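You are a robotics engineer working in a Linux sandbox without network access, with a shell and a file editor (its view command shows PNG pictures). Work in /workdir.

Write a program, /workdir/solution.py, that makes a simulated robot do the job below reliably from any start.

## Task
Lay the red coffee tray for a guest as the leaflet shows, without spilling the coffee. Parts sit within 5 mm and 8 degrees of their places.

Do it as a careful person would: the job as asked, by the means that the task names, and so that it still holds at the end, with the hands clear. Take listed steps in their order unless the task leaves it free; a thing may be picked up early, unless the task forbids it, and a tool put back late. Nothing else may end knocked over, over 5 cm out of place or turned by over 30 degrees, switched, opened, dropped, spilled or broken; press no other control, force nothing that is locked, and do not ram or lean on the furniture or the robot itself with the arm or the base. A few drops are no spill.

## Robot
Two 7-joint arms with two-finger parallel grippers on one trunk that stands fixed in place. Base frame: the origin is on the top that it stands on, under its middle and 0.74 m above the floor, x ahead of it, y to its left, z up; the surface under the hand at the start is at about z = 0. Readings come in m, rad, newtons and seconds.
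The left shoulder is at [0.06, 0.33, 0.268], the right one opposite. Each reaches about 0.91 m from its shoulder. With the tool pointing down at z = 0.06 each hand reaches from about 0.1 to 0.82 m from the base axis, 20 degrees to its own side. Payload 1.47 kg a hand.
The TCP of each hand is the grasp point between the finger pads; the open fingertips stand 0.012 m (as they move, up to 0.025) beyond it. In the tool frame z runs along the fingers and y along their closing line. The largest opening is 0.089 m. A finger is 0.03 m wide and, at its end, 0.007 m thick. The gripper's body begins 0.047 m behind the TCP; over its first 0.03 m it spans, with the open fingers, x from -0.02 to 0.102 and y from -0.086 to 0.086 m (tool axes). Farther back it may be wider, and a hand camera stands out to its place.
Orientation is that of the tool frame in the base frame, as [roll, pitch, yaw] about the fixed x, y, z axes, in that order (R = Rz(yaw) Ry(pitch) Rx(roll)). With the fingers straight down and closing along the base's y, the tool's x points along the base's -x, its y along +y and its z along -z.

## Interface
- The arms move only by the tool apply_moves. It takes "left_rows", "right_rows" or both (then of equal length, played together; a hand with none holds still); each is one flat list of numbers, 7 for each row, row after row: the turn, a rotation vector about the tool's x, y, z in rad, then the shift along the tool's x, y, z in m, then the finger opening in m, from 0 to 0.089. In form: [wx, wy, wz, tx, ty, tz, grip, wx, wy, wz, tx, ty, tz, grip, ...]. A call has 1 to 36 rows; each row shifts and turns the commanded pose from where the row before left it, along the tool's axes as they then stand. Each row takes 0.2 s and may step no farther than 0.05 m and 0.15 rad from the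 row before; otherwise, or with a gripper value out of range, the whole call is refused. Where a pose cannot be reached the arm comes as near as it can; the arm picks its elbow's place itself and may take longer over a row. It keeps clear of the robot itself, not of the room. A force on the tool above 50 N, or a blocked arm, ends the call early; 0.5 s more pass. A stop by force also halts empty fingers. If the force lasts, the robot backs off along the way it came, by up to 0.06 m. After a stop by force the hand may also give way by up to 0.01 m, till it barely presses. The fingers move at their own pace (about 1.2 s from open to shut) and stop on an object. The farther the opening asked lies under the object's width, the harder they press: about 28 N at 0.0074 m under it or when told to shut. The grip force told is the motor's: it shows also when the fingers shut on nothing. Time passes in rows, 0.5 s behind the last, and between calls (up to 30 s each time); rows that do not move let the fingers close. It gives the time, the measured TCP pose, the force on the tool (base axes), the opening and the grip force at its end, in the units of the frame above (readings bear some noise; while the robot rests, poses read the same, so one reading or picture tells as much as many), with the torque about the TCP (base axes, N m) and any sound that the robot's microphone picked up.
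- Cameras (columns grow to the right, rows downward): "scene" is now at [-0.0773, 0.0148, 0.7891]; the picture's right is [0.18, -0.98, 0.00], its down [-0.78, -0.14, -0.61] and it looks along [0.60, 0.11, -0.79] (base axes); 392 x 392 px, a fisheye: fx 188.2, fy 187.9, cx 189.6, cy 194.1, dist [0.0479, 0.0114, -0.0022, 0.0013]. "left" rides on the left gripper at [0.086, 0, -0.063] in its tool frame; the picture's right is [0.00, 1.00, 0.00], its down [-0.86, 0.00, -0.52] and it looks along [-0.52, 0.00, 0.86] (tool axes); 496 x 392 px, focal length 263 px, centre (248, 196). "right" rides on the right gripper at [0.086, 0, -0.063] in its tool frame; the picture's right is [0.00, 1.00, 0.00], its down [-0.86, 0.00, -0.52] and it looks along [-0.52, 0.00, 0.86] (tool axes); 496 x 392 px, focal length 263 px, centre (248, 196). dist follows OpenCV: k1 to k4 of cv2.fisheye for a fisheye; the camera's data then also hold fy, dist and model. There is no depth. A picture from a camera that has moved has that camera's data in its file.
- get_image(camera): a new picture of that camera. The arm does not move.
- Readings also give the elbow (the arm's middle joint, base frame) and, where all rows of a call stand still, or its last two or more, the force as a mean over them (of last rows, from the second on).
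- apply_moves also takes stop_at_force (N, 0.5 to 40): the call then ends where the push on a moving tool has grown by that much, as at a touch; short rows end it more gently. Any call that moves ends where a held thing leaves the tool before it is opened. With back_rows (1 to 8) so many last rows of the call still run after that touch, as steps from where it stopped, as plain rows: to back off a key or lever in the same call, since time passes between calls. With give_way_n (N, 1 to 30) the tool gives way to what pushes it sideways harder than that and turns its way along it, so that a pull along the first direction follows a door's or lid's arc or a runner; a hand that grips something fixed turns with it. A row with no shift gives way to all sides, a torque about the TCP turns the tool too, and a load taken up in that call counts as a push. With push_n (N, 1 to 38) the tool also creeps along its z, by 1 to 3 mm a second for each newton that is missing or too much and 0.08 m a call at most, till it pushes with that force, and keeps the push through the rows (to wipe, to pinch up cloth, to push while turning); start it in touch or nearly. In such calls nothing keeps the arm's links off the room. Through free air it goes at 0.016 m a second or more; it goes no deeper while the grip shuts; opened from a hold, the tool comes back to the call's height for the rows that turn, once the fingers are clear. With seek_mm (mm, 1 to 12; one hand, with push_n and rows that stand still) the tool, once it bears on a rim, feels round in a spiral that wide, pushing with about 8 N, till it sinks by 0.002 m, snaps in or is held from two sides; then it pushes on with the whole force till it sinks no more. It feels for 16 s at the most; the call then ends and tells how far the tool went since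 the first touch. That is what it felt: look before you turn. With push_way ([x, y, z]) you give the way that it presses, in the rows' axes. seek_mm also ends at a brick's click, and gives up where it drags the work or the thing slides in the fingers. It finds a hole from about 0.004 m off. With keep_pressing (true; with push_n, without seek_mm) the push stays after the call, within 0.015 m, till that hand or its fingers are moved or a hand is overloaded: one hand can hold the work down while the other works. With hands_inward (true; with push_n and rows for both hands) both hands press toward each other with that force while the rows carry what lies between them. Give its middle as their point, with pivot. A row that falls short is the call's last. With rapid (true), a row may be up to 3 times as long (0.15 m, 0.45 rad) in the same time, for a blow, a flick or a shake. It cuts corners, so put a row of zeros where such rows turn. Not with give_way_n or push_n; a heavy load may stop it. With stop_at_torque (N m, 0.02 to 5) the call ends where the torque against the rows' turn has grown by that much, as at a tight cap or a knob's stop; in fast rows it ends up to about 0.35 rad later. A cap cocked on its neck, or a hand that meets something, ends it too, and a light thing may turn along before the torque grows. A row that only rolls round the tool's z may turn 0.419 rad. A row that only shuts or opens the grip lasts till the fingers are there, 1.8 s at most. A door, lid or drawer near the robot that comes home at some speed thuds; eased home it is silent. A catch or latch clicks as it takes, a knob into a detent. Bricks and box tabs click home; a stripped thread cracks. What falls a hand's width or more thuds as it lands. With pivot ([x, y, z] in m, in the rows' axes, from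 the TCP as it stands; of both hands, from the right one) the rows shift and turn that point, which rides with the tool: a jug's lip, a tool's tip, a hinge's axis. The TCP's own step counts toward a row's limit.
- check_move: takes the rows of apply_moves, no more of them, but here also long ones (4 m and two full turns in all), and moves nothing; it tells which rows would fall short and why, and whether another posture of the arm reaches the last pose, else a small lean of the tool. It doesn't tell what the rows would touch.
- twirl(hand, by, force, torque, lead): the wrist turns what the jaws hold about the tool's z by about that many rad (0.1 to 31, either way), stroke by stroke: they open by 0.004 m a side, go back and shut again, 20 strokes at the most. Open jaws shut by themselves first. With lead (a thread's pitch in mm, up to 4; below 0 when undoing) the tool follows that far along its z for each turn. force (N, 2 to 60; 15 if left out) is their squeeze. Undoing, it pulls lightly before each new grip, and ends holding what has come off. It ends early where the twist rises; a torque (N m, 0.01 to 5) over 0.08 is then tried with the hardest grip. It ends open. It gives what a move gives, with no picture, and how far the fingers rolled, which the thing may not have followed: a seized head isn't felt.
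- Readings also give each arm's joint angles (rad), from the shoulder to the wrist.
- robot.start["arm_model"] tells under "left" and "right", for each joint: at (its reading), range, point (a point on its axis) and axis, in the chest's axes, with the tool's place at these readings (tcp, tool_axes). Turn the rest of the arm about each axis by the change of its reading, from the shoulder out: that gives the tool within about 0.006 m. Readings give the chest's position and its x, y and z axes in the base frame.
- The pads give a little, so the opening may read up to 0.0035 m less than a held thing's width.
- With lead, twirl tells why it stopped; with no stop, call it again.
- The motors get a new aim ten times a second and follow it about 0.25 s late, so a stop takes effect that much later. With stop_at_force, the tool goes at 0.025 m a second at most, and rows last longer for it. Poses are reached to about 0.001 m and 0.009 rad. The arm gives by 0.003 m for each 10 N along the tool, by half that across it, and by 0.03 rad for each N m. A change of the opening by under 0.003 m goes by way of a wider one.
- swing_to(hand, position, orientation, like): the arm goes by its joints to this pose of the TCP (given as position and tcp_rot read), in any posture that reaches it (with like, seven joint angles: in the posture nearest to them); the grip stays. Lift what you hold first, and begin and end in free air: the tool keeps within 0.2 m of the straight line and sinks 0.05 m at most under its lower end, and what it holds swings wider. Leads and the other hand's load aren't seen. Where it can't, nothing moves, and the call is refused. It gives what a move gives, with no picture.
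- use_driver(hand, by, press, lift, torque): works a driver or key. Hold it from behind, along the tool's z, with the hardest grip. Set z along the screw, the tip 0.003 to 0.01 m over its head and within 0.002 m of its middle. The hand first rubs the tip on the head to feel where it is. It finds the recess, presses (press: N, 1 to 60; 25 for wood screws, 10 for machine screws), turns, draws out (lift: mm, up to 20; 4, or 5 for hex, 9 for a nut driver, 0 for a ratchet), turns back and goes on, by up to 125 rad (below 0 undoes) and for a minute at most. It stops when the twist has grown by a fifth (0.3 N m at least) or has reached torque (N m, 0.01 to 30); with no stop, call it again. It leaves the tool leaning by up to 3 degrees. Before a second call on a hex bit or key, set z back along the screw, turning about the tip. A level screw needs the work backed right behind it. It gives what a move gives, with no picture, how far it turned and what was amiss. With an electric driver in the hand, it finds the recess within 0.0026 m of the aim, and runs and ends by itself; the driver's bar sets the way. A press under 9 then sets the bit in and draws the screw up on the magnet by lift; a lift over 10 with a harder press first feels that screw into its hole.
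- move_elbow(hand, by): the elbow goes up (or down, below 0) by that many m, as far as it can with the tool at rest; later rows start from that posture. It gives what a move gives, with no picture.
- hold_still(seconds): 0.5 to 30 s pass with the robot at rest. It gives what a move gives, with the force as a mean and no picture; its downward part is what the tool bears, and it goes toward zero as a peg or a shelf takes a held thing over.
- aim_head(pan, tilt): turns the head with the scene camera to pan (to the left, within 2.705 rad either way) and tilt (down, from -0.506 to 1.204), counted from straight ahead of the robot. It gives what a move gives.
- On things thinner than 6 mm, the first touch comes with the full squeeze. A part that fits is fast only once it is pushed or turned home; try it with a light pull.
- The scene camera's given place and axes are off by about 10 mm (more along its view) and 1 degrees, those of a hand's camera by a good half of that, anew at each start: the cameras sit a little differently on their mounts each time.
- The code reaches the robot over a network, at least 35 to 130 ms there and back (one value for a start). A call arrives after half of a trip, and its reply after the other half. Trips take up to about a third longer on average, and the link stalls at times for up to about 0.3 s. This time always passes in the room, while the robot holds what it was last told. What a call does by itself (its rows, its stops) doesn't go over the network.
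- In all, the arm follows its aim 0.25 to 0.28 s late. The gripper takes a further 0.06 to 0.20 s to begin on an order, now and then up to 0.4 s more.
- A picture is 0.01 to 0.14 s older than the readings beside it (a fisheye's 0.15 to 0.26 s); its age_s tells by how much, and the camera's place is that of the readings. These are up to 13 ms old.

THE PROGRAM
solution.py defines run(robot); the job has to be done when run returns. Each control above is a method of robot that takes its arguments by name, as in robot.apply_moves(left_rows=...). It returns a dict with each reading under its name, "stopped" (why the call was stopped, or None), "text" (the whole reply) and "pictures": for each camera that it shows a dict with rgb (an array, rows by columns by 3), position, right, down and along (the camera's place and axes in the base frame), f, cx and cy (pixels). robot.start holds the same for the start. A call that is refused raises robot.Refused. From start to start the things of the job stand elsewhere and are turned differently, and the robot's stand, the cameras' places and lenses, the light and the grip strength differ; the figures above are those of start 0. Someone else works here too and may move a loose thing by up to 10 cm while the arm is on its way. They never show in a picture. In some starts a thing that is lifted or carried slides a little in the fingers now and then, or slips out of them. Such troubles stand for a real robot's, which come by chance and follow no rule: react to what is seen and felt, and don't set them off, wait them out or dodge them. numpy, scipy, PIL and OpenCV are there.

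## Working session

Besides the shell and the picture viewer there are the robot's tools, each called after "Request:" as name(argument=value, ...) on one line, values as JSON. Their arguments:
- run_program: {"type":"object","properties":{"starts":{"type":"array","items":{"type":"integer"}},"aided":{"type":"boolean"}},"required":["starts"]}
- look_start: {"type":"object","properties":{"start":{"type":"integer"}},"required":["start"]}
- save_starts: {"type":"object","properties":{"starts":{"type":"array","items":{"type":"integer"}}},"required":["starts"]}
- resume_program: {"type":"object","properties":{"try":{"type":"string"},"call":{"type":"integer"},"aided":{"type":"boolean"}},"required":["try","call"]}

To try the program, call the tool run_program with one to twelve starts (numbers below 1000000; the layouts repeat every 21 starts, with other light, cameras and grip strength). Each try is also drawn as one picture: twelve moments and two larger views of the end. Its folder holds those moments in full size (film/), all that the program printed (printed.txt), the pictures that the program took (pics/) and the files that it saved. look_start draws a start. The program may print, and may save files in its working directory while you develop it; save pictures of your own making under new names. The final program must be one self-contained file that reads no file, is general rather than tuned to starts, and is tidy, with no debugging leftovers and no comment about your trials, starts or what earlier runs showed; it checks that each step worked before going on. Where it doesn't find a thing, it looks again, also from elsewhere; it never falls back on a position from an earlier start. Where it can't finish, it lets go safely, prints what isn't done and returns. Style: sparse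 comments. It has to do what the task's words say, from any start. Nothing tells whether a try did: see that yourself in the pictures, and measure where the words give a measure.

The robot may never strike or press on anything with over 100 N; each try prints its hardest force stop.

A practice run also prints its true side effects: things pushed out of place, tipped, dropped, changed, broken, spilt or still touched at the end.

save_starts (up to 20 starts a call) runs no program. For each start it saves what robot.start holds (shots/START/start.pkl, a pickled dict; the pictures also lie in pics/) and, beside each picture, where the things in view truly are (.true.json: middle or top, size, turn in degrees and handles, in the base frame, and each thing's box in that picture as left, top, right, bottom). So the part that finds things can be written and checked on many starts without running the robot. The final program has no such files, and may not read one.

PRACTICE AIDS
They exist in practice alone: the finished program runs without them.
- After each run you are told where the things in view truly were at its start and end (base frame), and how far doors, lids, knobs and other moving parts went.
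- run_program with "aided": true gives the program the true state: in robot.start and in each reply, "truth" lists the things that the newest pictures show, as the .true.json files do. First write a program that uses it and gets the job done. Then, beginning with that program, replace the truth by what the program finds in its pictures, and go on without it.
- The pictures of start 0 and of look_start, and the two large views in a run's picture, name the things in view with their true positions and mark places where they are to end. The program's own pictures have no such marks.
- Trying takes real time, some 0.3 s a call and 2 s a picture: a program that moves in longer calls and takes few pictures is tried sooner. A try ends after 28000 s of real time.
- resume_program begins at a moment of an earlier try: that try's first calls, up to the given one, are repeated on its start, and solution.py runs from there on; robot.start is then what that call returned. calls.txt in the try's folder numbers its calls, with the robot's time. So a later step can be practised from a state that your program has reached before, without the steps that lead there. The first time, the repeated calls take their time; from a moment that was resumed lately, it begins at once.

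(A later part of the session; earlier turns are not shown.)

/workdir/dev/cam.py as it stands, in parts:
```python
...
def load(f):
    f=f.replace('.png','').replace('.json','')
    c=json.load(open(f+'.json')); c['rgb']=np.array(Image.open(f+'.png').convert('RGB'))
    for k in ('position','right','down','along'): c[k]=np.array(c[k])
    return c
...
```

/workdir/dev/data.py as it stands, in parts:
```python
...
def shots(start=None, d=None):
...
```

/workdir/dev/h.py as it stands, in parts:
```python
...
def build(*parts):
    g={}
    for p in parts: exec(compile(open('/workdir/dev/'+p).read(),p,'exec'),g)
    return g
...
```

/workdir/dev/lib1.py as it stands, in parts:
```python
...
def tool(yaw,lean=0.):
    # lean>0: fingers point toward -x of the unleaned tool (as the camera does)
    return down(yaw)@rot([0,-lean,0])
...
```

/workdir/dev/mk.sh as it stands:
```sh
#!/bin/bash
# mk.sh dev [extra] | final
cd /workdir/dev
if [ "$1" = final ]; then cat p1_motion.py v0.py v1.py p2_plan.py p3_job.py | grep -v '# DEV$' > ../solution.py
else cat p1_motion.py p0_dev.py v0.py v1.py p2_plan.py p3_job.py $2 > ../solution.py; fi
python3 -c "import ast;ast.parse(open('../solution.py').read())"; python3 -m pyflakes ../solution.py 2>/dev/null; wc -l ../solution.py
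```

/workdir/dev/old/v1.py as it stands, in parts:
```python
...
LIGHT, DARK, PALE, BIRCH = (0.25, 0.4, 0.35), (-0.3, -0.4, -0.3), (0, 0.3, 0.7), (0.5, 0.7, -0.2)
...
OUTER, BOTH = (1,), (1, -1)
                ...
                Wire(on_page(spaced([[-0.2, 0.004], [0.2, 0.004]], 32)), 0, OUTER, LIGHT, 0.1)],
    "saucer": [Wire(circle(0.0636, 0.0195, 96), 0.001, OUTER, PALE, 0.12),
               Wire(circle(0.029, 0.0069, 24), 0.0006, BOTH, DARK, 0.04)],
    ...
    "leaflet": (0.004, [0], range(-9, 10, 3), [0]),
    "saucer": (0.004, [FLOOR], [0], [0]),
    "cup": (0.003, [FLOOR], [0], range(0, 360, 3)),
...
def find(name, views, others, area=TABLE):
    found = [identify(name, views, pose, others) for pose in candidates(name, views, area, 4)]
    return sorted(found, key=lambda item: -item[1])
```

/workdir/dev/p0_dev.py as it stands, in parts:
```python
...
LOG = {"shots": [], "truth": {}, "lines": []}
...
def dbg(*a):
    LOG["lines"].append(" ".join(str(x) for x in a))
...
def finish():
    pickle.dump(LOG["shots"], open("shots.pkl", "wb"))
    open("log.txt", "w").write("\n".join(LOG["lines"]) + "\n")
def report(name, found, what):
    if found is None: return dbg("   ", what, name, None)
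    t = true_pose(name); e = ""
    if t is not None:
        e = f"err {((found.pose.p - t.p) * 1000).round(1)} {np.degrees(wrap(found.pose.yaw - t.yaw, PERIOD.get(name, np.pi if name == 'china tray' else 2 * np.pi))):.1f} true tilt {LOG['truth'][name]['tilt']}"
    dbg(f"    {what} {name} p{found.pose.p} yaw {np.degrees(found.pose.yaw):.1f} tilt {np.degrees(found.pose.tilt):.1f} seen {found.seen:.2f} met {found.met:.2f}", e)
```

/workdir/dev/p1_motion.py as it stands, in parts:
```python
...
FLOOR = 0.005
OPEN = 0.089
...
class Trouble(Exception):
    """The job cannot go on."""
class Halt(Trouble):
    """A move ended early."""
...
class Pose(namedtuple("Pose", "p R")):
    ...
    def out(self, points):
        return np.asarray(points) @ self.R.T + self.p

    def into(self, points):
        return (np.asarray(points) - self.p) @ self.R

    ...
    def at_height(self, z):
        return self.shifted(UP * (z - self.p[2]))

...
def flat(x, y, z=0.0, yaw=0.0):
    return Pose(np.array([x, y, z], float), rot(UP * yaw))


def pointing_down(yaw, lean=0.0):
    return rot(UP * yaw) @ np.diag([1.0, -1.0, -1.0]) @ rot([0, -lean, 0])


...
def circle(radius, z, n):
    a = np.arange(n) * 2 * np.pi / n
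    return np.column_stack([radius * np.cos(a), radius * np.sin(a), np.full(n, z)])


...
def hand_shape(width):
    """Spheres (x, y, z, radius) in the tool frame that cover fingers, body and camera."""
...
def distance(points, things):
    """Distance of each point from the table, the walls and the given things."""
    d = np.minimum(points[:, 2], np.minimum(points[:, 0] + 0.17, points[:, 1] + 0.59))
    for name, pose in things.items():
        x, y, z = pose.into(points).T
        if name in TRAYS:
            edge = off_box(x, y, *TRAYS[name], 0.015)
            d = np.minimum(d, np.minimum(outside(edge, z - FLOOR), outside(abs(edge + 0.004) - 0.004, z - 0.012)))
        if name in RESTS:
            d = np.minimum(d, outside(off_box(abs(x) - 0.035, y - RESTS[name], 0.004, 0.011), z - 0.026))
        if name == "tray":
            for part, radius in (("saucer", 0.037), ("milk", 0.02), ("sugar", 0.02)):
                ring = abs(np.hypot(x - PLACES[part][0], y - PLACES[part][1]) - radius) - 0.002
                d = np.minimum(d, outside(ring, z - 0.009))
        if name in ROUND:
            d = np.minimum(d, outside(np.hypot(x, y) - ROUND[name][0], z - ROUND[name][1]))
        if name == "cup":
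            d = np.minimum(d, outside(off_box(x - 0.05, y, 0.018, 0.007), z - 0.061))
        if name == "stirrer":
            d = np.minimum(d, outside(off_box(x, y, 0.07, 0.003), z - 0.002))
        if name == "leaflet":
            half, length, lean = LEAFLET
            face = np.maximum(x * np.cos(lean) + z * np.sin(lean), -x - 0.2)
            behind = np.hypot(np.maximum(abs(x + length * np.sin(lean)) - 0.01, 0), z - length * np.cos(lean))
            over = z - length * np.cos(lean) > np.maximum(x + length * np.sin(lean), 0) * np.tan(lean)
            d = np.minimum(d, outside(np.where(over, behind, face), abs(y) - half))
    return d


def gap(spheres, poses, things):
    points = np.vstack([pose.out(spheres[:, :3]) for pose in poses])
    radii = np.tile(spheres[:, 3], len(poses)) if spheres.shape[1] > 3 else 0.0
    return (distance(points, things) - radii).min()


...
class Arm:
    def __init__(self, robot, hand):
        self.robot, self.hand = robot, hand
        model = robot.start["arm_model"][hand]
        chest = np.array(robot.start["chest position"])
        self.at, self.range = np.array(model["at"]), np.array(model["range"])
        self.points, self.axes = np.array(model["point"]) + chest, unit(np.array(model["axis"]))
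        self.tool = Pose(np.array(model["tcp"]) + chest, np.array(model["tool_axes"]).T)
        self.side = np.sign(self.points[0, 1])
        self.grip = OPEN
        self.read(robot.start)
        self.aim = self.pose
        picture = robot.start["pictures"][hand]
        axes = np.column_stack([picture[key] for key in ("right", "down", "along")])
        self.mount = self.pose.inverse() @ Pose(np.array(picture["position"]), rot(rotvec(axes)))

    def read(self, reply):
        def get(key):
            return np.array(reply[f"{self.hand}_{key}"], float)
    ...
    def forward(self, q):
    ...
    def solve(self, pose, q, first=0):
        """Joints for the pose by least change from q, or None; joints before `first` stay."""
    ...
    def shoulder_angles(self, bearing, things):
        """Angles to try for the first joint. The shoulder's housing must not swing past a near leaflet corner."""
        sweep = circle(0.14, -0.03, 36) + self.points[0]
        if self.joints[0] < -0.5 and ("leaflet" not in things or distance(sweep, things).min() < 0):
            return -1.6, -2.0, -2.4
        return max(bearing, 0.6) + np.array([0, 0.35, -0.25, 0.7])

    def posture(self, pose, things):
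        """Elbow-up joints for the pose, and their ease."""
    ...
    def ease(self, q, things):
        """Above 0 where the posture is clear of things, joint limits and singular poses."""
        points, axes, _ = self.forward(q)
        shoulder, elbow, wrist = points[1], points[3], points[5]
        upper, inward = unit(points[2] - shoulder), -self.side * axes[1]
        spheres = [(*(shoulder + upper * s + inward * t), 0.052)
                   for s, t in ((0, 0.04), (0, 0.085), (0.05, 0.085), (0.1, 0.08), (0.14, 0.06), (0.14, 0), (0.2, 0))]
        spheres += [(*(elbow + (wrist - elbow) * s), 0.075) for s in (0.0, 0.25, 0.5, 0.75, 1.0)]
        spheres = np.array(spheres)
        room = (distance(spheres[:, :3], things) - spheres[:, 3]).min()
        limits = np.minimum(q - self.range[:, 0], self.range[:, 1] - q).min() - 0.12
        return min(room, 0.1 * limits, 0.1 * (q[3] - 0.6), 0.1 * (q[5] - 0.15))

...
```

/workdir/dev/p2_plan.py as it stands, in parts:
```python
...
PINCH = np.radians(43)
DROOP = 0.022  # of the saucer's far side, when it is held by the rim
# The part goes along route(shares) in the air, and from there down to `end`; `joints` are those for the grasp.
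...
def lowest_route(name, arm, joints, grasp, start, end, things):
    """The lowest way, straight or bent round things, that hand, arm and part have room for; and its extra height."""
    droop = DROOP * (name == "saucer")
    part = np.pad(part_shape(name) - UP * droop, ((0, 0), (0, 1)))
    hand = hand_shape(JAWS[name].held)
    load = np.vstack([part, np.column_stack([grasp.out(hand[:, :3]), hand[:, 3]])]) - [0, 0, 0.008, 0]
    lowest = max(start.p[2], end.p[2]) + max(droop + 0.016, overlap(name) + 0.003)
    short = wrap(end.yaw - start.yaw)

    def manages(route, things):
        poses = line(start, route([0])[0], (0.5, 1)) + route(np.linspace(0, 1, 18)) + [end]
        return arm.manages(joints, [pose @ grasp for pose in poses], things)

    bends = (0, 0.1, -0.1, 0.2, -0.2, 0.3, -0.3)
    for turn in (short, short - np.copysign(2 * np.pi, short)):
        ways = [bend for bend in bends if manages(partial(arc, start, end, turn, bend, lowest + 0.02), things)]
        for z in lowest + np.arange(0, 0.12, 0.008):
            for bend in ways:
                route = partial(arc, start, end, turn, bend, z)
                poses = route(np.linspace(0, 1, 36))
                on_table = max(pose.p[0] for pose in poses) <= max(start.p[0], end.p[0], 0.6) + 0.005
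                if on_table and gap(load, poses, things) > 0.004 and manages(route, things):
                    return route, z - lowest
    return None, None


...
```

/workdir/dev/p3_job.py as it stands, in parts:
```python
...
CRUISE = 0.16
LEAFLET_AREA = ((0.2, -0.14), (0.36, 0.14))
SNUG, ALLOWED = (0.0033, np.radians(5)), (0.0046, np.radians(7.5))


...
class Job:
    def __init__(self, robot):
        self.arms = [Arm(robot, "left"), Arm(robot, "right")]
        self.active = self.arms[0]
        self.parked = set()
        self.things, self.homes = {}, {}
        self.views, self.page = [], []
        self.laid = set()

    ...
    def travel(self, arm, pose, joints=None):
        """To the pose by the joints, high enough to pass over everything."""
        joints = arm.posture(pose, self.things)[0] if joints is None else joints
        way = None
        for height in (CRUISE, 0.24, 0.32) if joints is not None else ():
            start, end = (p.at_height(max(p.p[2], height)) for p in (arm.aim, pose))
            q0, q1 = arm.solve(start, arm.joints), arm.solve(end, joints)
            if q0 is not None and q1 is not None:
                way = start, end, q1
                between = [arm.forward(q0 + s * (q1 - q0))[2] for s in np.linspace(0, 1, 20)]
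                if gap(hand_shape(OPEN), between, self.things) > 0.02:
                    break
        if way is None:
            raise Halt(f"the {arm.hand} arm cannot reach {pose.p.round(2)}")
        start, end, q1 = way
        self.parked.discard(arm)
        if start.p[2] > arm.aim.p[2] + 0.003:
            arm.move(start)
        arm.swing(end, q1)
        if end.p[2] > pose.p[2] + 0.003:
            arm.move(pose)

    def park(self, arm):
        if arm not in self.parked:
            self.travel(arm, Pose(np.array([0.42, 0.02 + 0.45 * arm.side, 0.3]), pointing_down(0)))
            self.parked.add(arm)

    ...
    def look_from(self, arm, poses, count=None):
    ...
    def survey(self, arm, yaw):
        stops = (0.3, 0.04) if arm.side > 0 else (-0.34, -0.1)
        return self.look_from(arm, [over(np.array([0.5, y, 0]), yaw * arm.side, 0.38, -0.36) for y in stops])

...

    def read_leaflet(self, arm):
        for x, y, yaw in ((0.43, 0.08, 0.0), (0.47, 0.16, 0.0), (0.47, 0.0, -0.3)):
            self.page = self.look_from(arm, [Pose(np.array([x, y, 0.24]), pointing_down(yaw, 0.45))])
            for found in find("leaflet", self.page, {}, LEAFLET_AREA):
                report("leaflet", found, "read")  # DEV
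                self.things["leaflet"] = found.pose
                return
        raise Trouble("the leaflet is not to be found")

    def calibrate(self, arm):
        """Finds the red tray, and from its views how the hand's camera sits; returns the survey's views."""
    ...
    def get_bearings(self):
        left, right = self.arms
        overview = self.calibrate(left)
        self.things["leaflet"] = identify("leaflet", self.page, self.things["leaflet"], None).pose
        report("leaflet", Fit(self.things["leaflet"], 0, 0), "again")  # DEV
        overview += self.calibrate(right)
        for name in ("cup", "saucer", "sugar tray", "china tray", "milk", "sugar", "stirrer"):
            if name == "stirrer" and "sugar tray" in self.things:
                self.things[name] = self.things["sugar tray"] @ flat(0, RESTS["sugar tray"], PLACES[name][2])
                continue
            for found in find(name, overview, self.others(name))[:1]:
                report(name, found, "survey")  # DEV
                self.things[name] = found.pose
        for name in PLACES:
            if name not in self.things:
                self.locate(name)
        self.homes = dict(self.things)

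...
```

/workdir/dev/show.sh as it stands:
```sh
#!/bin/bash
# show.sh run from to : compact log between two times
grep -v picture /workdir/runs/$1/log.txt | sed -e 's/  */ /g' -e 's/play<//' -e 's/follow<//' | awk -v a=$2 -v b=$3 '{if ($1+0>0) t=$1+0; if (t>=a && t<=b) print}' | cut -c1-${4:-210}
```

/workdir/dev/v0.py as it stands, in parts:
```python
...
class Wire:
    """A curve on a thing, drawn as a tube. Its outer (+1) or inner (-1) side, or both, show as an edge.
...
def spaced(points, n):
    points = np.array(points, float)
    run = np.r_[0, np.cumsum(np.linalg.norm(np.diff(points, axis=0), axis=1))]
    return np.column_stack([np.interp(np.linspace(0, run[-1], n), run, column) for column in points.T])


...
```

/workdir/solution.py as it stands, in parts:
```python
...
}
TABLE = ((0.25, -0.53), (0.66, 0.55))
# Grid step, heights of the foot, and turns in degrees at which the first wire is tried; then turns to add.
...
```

```bash
cd /workdir; dev/show.sh 016_start11 300 330 | grep -v still | sed -e 's/q\[[^]]*\]//' | sed -n 1,16p; cat > /tmp/w3.py <<'E'
import sys,json,glob,pickle,types; sys.path.insert(0,'/workdir/dev')
from h import *
g=build('p1_motion.py','p0_dev.py','v0.py','v1.py','p2_plan.py'); globals().update({k:v for k,v in g.items() if not k.startswith('__')})
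for st in list(range(20))+[2100,2101,2102,2103,2105,2114]:
    S=pickle.load(open(f'/workdir/shots/{st}/start.pkl','rb')); print(st,S['left_joint angles'][:3],S['right_joint angles'][:3],end=' ; ')
print()
S=pickle.load(open(f'/workdir/shots/7/start.pkl','rb'))
r=types.SimpleNamespace(start=S); a=Arm(r,'right')
for q in ([0.62,-0.34,-0.5,2.16,-0.19,1.28,-1.],[ 0.49,-0.33,-0.41,2.16,-0.16,1.28,-0.96]):
    P,A,t=a.forward(np.array(q)); print(P[3],A[3],A[1],a.side)
for p,yaw in (((0.55,-0.15,0.3),np.pi/2),((0.5,-0.15,0.3),np.pi/2),((0.42,-0.3,0.3),0),((0.5,-0.3,0.3),0),((0.56,-0.3,0.3),0),((0.56,-0.25,0.3),0),((0.42,-0.43,0.3),0),((0.5,-0.43,0.3),0),((0.56,-0.43,0.3),0)):
    pose=Pose(np.array(p),pointing_down(yaw)); s=''
    for f in (0.1,0.35,0.6,0.95,-1.2,-1.6,-2.0):
        a.shoulder_angles=lambda b,t:[f]
        q,e=a.posture(pose,{})
        if q is None: s+=f' | {f} none'; continue
        P,A,t=a.forward(q); s+=f' | {f}: q2 {q[1]:.2f} y {P[3][1]:.3f} ax {A[3][1]:.2f}'
    print(p,s)
E
python3 /tmp/w3.py
```

```text
 301.5 l swing<travel<look_from p[0.5 0.3584 0.1609] e[ 0.1 -0.2 -0.1]  F[0.2 0.3 0. ] w0.0884 g0.1 ([0.505, 0.35, 0.02], 81.0, 0) 
 locate stirrer p[0.5047 0.3504 0.0183] yaw 81.4 tilt 0.0 seen 0.97 met 1.00 err [-0.3 0.4 -0.7] 0.4 true tilt 0
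 off stirrer [397.1 94.4 -0.7] [-8. 0.]
plan stirrer left 36 0.69 [0.14 0. 0.051] [ 0.6 0.48 -0.67 2.1 0.32 0.89 -2. ] [ 0.008 -0.004 0.02 ]
 304.8 l swing<travel<pick p[0.5102 0.3571 0.1597] e[ 0.3 -0.6 -0.3]  F[ 0.2 0. -0.2] w0.0884 g0.1 ([0.505, 0.35, 0.02], 81.0, 0) 
 305.6 l move p[0.5107 0.3582 0.1396] e[0.8 0.5 1.1]  F[ 0.1 -0.3 -0.2] w0.0884 g0.0 ([0.505, 0.35, 0.02], 81.0, 0) 
 307.6 l move p[0.5102 0.3573 0.0577] e[ 0.3 -0.4 0.2]  F[ 0.4 -0.4 -0.2] w0.02 g0.1 ([0.505, 0.35, 0.02], 81.0, 0) 
 308.4 l set_grip<pick p[0.5103 0.3572 0.0578] e[ 0.4 -0.5 0.3]  F[ 0.4 -0.7 -0.2] w0.02 g0.0 ([0.505, 0.35, 0.02], 81.0, 0) 
 309.2 l settle<pick p[0.5101 0.3585 0.0579] e[0.5 0.4 0.6]  F[ 0.6 0.2 -0.4] w0.02 g0.1 ([0.505, 0.35, 0.02], 81.0, 0) 
 310.1 l settle<pick p[0.5089 0.3583 0.0579] e[-0.6 0.6 0.8]  F[0.1 0.2 0.2] w0.02 g0.0 ([0.505, 0.35, 0.02], 81.0, 0) 
 310.9 l settle<pick p[0.5101 0.3573 0.057 ] e[ 0.2 -0.1 0. ]  F[-0.2 -0.5 0. ] w0.02 g0.0 ([0.505, 0.35, 0.02], 81.0, 0) 
 312.9 l feel<pick p[0.5113 0.3574 0.0372] e[ 1.4 -0. -0.8]  F[-0.2 -1. 0.3] w0.02 g0.2 ([0.505, 0.35, 0.02], 81.0, 0) 
 314.3 l set_grip<pick p[0.5114 0.3574 0.0373] e[ 1.5 -0. -0.7]  F[1. 0.8 0.5] w0.0061 g26.5 ([0.507, 0.35, 0.02], 81.0, 2) 
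 316.0 l move p[0.5116 0.3582 0.0698] e[ 1.9 0.5 -0.6]  F[-0.5 0.5 0. ] w0.0061 g27.0 ([0.507, 0.35, 0.053], 81.0, 2) 
 321.4 l carry p[ 0.5999 -0.0395 0.0701] e[ 0.6 0.1 -0.3]  F[ 0.5 -0.1 0.2] w0.0061 g26.5 ([0.596, -0.048, 0.054], 89.0, 18) 
 322.8 l move p[ 0.5991 -0.04 0.0518] e[-0.2 -0.4 0.4]  F[-0.4 -0.4 0.1] w0.0061 g27.0 ([0.595, -0.048, 0.035], 89.0, 18) 
0 [0.627, -0.463, -0.284] [1.454, -0.337, -0.88] ; 1 [0.476, 0.04, 0.11] [-1.056, -0.363, 0.771] ; 2 [0.997, -0.436, -0.356] [0.412, 0.532, -0.555] ; 3 [0.78, -0.291, -0.134] [1.295, -0.546, -1.021] ; 4 [0.661, -0.353, -0.279] [0.932, -0.169, -0.429] ; 5 [0.649, -0.412, -0.284] [1.011, -0.185, -0.499] ; 6 [0.677, -0.293, -0.26] [1.096, -0.45, -0.433] ; 7 [0.641, -0.414, -0.3] [0.724, -0.126, -0.227] ; 8 [0.688, -0.281, -0.255] [1.445, -0.401, -0.895] ; 9 [1.056, -0.382, -0.391] [1.326, -0.689, -0.784] ; 10 [0.379, 0.021, 0.122] [-0.262, -0.093, 0.045] ; 11 [0.489, -0.077, 0.03] [1.302, -0.716, -0.747] ; 12 [1.005, -0.356, -0.34] [-0.693, 0.703, 1.016] ; 13 [0.471, 0.056, 0.129] [1.51, -0.826, -0.909] ; 14 [0.709, -0.126, -0.204] [1.285, -0.763, -0.756] ; 15 [0.702, -0.187, -0.223] [1.354, -0.634, -0.784] ; 16 [0.527, -0.106, -0.023] [1.813, -0.658, -1.482] ; 17 [1.29, -0.424, -0.937] [0.86, -0.291, -0.199] ; 18 [0.469, -0.087, 0.04] [1.424, -0.478, -0.883] ; 19 [0.616, -0.49, -0.288] [1.454, -0.347, -0.901] ; 2100 [1.33, -0.438, -1.014] [1.419, -0.494, -0.857] ; 2101 [0.567, -0.14, 0.14] [1.302, -0.707, -0.737] ; 2102 [0.988, -0.482, -0.361] [0.412, 0.532, -0.555] ; 2103 [0.222, 0.07, 0.298] [1.408, -0.602, -1.279] ; 2105 [0.625, -0.482, -0.297] [1.456, -0.307, -0.881] ; 2114 [0.707, -0.136, 0.012] [1.295, -0.749, -0.77] ; 
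[ 0.0304 -0.382   0.5596] [-0.142   0.9769  0.1599] [-0.581   0.8139  0.    ] -1.0
[ 0.0262 -0.3717  0.5608] [-0.0989  0.9867  0.1292] [-0.4706  0.8823  0.    ] -1.0
(0.55, -0.15, 0.3)  | 0.1: q2 0.15 y -0.306 ax 0.93 | 0.35: q2 0.15 y -0.297 ax 0.94 | 0.6: q2 0.15 y -0.288 ax 0.94 | 0.95: q2 0.18 y -0.273 ax 0.95 | -1.2 none | -1.6 none | -2.0: q2 -0.22 y -0.260 ax 0.95
(0.5, -0.15, 0.3)  | 0.1: q2 -0.01 y -0.311 ax 0.93 | 0.35: q2 -0.01 y -0.312 ax 0.93 | 0.6: q2 -0.01 y -0.312 ax 0.92 | 0.95: q2 -0.02 y -0.314 ax 0.92 | -1.2: q2 0.16 y -0.351 ax 0.88 | -1.6: q2 0.03 y -0.319 ax 0.92 | -2.0: q2 0.02 y -0.315 ax 0.92
(0.42, -0.3, 0.3)  | 0.1: q2 -0.40 y -0.337 ax 1.00 | 0.35: q2 -0.41 y -0.365 ax 0.99 | 0.6: q2 -0.45 y -0.395 ax 0.96 | 0.95: q2 -0.55 y -0.445 ax 0.89 | -1.2: q2 -0.81 y -0.138 ax 0.73 | -1.6: q2 0.99 y -0.558 ax 0.46 | -2.0: q2 0.64 y -0.479 ax 0.81
(0.5, -0.3, 0.3)  | 0.1: q2 -0.13 y -0.330 ax 1.00 | 0.35: q2 -0.13 y -0.339 ax 1.00 | 0.6: q2 -0.15 y -0.349 ax 0.99 | 0.95: q2 -0.19 y -0.369 ax 0.98 | -1.2: q2 -0.34 y -0.243 ax 0.95 | -1.6: q2 0.52 y -0.462 ax 0.82 | -2.0: q2 0.25 y -0.387 ax 0.96
(0.56, -0.3, 0.3)  | 0.1: q2 0.07 y -0.325 ax 1.00 | 0.35: q2 0.08 y -0.320 ax 1.00 | 0.6: q2 0.08 y -0.314 ax 1.00 | 0.95: q2 0.12 y -0.301 ax 1.00 | -1.2: q2 0.34 y -0.408 ax 0.91 | -1.6 none | -2.0: q2 -0.17 y -0.287 ax 0.99
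(0.56, -0.25, 0.3)  | 0.1: q2 0.09 y -0.319 ax 0.99 | 0.35: q2 0.09 y -0.313 ax 0.99 | 0.6: q2 0.10 y -0.306 ax 0.99 | 0.95: q2 0.14 y -0.293 ax 0.99 | -1.2 none | -1.6 none | -2.0: q2 -0.18 y -0.280 ax 0.98
(0.42, -0.43, 0.3)  | 0.1: q2 -0.38 y -0.352 ax 0.98 | 0.35: q2 -0.42 y -0.381 ax 0.97 | 0.6: q2 -0.50 y -0.417 ax 0.95 | 0.95: q2 -0.70 y -0.487 ax 0.85 | -1.2: q2 -0.52 y -0.213 ax 0.81 | -1.6: q2 -0.79 y -0.144 ax 0.55 | -2.0: q2 0.88 y -0.535 ax 0.72
(0.5, -0.43, 0.3)  | 0.1: q2 -0.10 y -0.344 ax 0.98 | 0.35: q2 -0.11 y -0.351 ax 0.98 | 0.6: q2 -0.14 y -0.362 ax 0.98 | 0.95: q2 -0.22 y -0.388 ax 0.98 | -1.2: q2 -0.16 y -0.301 ax 0.95 | -1.6: q2 -0.33 y -0.253 ax 0.87 | -2.0: q2 0.32 y -0.419 ax 0.95
(0.56, -0.43, 0.3)  | 0.1: q2 0.11 y -0.338 ax 0.98 | 0.35: q2 0.12 y -0.330 ax 0.97 | 0.6: q2 0.16 y -0.318 ax 0.96 | 0.95: q2 0.32 y -0.275 ax 0.89 | -1.2: q2 0.21 y -0.392 ax 0.98 | -1.6 none | -2.0 none
```

```bash
cd /workdir; cp dev/p1_motion.py dev/old/p1_016.py; cp dev/p3_job.py dev/old/p3_016.py; python3 - <<'E'
import pickle
S=pickle.load(open('/workdir/runs/016_start11/shots.pkl','rb'))
for s in S:
    if s['tag'].startswith('stirrer carry'): print(s['truth']['stirrer'])
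def sub(f,pairs):
    s=open(f).read()
    for a,b in pairs:
        assert s.count(a)==1,(f,a,s.count(a))
        s=s.replace(a,b)
    open(f,'w').write(s)
sub('dev/p1_motion.py',[
('''    """Distance of each point from the table, the walls and the given things."""
    d = np.minimum(points[:, 2], np.minimum(points[:, 0] + 0.17, points[:, 1] + 0.59))
    for name, pose in things.items():
        x, y, z = pose.into(points).T
''','''    """Distance of each point from the table, from what is behind the robot, and from the given things."""
    d = np.minimum(points[:, 2], points[:, 0] + 0.17)
    for name, pose in things.items():
        x, y, z = pose.into(points).T
        if name == "wall":
            d = np.minimum(d, y)
'''),
('''        self.grip = OPEN
        self.read(robot.start)''','''        self.grip = OPEN
        self.bound = -0.27 * self.side  # y up to which the other hand, when parked, leaves room
        self.read(robot.start)'''),
('''            return -1.6, -2.0, -2.4
        return max(bearing, 0.6) + np.array([0, 0.35, -0.25, 0.7])''',
'''            return -1.6, -1.2, -2.0, -2.4
        return max(bearing, 0.6) + np.array([0, 0.35, -0.25, -0.5, 0.7] if "leaflet" in things else [0, 0.35])'''),
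('''        points, axes, _ = self.forward(q)
        shoulder''','''        points, axes, tool = self.forward(q)
        shoulder'''),
('''        spheres = np.array(spheres)
        room = (distance(spheres[:, :3], things) - spheres[:, 3]).min()
''','''        spheres += [(*(elbow + (wrist - elbow) * s + self.side * axes[3] * 0.04), 0.06) for s in (0.0, 0.25, 0.5)]
        spheres = np.array(spheres)
        room = (distance(spheres[:, :3], things) - spheres[:, 3]).min()
        room = min(room, *(self.side * (point[1] - self.bound) for point in (wrist, tool.p)))
'''),
])
sub('dev/v1.py',[
('''    "saucer": [Wire(circle(0.0636''','''    "wall": [Wire(spaced([[0.2, 0, 0], [0.63, 0, 0]], 60), 0, OUTER, PALE, 0.1)],
    "saucer": [Wire(circle(0.0636'''),
('''    "saucer": (0.004, [FLOOR]''','''    "wall": (0.004, [0], [0], [0]),
    "saucer": (0.004, [FLOOR]'''),
("TABLE = ((0.25, -0.53), (0.66, 0.55))","TABLE = ((0.25, -0.58), (0.66, 0.6))"),
])
sub('dev/p2_plan.py',[
('DROOP = 0.022  # of the saucer\'s far side, when it is held by the rim','DROOP = {"saucer": 0.034, "stirrer": 0.022}  # how far the free end may come to hang'),
('    droop = DROOP * (name == "saucer")\n','    droop = DROOP.get(name, 0.0)\n'),
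])
sub('dev/p3_job.py',[
('LEAFLET_AREA = ((0.2, -0.14), (0.36, 0.14))\n','LEAFLET_AREA = ((0.2, -0.14), (0.36, 0.14))\nWALL_AREA = ((0.0, -0.86), (0.001, -0.4))\n'),
('self.things, self.homes = {}, {}','self.things, self.homes = {"wall": flat(0, -0.43)}, {}'),
('''        way = None
        for height in (CRUISE, 0.24, 0.32) if joints is not None else ():
            start, end = (p.at_height(max(p.p[2], height)) for p in (arm.aim, pose))
            q0, q1 = arm.solve(start, arm.joints), arm.solve(end, joints)
            if q0 is not None and q1 is not None:
                way = start, end, q1
                between = [arm.forward(q0 + s * (q1 - q0))[2] for s in np.linspace(0, 1, 20)]
                if gap(hand_shape(OPEN), between, self.things) > 0.02:
                    break
        if way is None:
            raise Halt(f"the {arm.hand} arm cannot reach {pose.p.round(2)}")
        start, end, q1 = way
''','''        ways = []
        for height in (CRUISE, 0.24, 0.32) if joints is not None else ():
            start, end = (p.at_height(max(p.p[2], height)) for p in (arm.aim, pose))
            q0, q1 = arm.solve(start, arm.joints), arm.solve(end, joints)
            if q0 is not None and q1 is not None:
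                between = np.linspace(q0, q1, 20)
                space = gap(hand_shape(OPEN), [arm.forward(q)[2] for q in between], self.things) - 0.02
                ways.append((min(0.0, space, *(arm.ease(q, self.things) for q in between)), start, end, q1))
        if not ways:
            raise Halt(f"the {arm.hand} arm cannot reach {pose.p.round(2)}")
        space, start, end, q1 = max(ways, key=lambda way: way[0])
        space < 0 and dbg("tight travel", arm.hand, round(space, 3), pose.p)  # DEV
'''),
('''    def park(self, arm):
        if arm not in self.parked:
            self.travel(arm, Pose(np.array([0.42, 0.02 + 0.45 * arm.side, 0.3]), pointing_down(0)))
''','''    def berth(self, arm):
        return np.array([0.51, 0.47 if arm.side > 0 else self.things["wall"].p[1] + 0.15, 0.3])

    def park(self, arm):
        if arm not in self.parked:
            self.travel(arm, Pose(self.berth(arm), pointing_down(0)))
'''),
('stops = (0.3, 0.04) if arm.side > 0 else (-0.34, -0.1)','stops = self.things["wall"].p[1] + np.array([0.88, 0.62] if arm.side > 0 else [0.25, 0.48])'),
('''    def read_leaflet(self, arm):
''','''    def find_wall(self, arm):
        """The wall runs along the table's right edge."""
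        for x, y, lean in ((0.5, -0.15, 0.2), (0.52, -0.2, 0.0), (0.55, -0.12, 0.3)):
            views = self.look_from(arm, [Pose(np.array([x, y, 0.3]), pointing_down(np.pi / 2, lean))])
            for found in find("wall", views, {}, WALL_AREA):
                report("wall", found, "read")  # DEV
                self.things["wall"] = flat(0, found.pose.out([0.4, 0, 0])[1])
                return
        raise Trouble("the table's right edge is not to be found")

    def read_leaflet(self, arm):
'''),
('''        left, right = self.arms
        overview = self.calibrate(left)
''','''        left, right = self.arms
        self.find_wall(right)
        left.bound = self.berth(right)[1] + 0.2
        overview = self.calibrate(left)
'''),
])
E
cat > dev/x_wall.py <<'E'


def run(robot):
    job = Job(robot)
    try:
        job.find_wall(job.arms[1])
        print(job.things["wall"].p, [l for l in LOG["lines"] if "tight" in l or "wall" in l and "seen" in l])
        job.park(job.arms[1])
    except Trouble as why:
        print("Stopped", why)
    finish()
E
cat > /tmp/w4.py <<'E'
import sys,json,glob,pickle,types; sys.path.insert(0,'/workdir/dev')
from h import *
g=build('p1_motion.py','p0_dev.py','v0.py','v1.py','p2_plan.py','p3_job.py'); globals().update({k:v for k,v in g.items() if not k.startswith('__')})
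for st in (7,12):
  S=pickle.load(open(f'/workdir/shots/{st}/start.pkl','rb'))
  job=Job(types.SimpleNamespace(start=S)); l,a=job.arms
  for x, y, lean in ((0.5, -0.15, 0.2), (0.52, -0.2, 0.0), (0.55, -0.12, 0.3)):
    q,e=a.posture(Pose(np.array([x, y, 0.3]), pointing_down(np.pi / 2, lean)),job.things); print(st,x,y,q,e)
  print('left park',l.posture(Pose(job.berth(l),pointing_down(0)),job.things))
  for w in np.arange(-0.43,-0.8,-0.04):
    job.things['wall']=flat(0,w); q,e=a.posture(Pose(job.berth(a),pointing_down(0)),job.things); print(round(w,2),q,round(e,3))
E
python3 /tmp/w4.py; dev/mk.sh dev x_wall.py
```

```text
{'name': 'birch stirrer', 'centre': [0.596, -0.048, 0.053], 'size': [0.14, 0.006, 0.002], 'yaw': 89.0, 'tilt': 18, 'foot_top_z': [0.052, 0.055]}
7 0.5 -0.15 [ 0.6     0.0581 -0.1284  1.7593 -0.1724  1.4187 -1.0651] 0.0377833324732334
7 0.52 -0.2 [ 0.6    -0.0049 -0.3238  1.8391 -0.0015  1.3071 -1.2943] 0.015020721966179651
7 0.55 -0.12 [ 0.6     0.3124 -0.0957  1.4358 -0.232   1.5437 -1.0404] 0.0723191704265867
left park (array([ 0.6   , -0.0436, -0.8838,  1.8649, -0.0351,  1.3046, -0.2741]), np.float64(0.11545777086608511))
-0.43 [ 0.6    -0.1009 -0.4656  1.9333 -0.0469  1.2988  0.149 ] -0.009
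-0.47 [ 0.6    -0.1164 -0.5461  1.9427 -0.0626  1.299   0.0736] 0.024
-0.51 [ 0.6    -0.1198 -0.6296  1.9393 -0.073   1.2999 -0.0068] 0.055
-0.55 [ 0.6    -0.1087 -0.7167  1.9233 -0.0739  1.301  -0.0942] 0.077
-0.59 [ 0.6    -0.08   -0.809   1.8947 -0.0599  1.3026 -0.1917] 0.089
-0.63 [ 0.6    -0.0276 -0.9086  1.8541 -0.0232  1.3045 -0.3045] 0.098
-0.67 [ 0.6     0.0566 -1.0257  1.7983  0.0506  1.3125 -0.4382] 0.107
-0.71 [ 0.6     0.2061 -1.1796  1.7249  0.1958  1.3407 -0.6173] 0.112
-0.75 None -1.0
-0.79 None -1.0
12 0.5 -0.15 [-1.6    -0.1255  2.0126  1.7622 -0.0708  1.4063 -1.1451] 0.04532534140107979
12 0.52 -0.2 [-1.2    -0.0324  1.4574  1.8369  0.0342  1.3088 -1.321 ] 0.02330061467551814
12 0.55 -0.12 [-2.     -0.4059  2.3417  1.4404  0.0078  1.5212 -1.2036] 0.012434160443274604
left park (array([ 0.6   , -0.0429, -0.8844,  1.8646, -0.0344,  1.3043, -0.2749]), np.float64(0.11543340313410162))
-0.43 [-1.2    -0.2727  1.1768  1.9267  0.259   1.3297 -0.0998] 0.062
-0.47 [-1.2    -0.2488  1.1048  1.9383  0.2283  1.3214 -0.1649] 0.084
-0.51 [-1.6    -0.5129  1.2587  1.9148  0.4922  1.4178 -0.4654] 0.109
-0.55 [-1.6    -0.3587  1.2603  1.9115  0.3492  1.3573 -0.4363] 0.107
-0.59 [-1.6    -0.2099  1.2541  1.8919  0.2054  1.3199 -0.4042] 0.105
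-0.63 [-1.6    -0.0571  1.2497  1.8537  0.0562  1.3063 -0.3654] 0.102
-0.67 [-1.6     0.0898  1.2474  1.7981 -0.088   1.3156 -0.3315] 0.1
-0.71 [-1.6     0.2365  1.2546  1.7249 -0.2309  1.3462 -0.3014] 0.098
-0.75 [-1.6     0.4045  1.2919  1.6297 -0.3936  1.4072 -0.2637] 0.095
-0.79 [-1.6     0.6219  1.3961  1.5094 -0.612   1.5188 -0.2068] 0.091
1180 ../solution.py
```

```bash
cd /workdir; cat > dev/ed.py <<'E'
def sub(f,pairs):
    f='/workdir/dev/'+f; s=open(f).read()
    for a,b in pairs:
        assert s.count(a)==1,(f,a,s.count(a))
        s=s.replace(a,b)
    open(f,'w').write(s)
E
cd dev; python3 - <<'E'
from ed import sub
sub('p2_plan.py',[
('DROOP = {"saucer": 0.034, "stirrer": 0.022}  # how far the free end may come to hang','DROOP = 0.034  # how far the saucer\'s free side may come to hang'),
('    droop = DROOP.get(name, 0.0)\n','    droop = DROOP * (name == "saucer")\n'),
])
sub('p3_job.py',[('0.47 if arm.side > 0 else self.things["wall"].p[1] + 0.15, 0.3]','max(0.47 * arm.side, self.things["wall"].p[1] + 0.15), 0.3]')])
E
./mk.sh dev x_wall.py
```

```text
1180 ../solution.py
```

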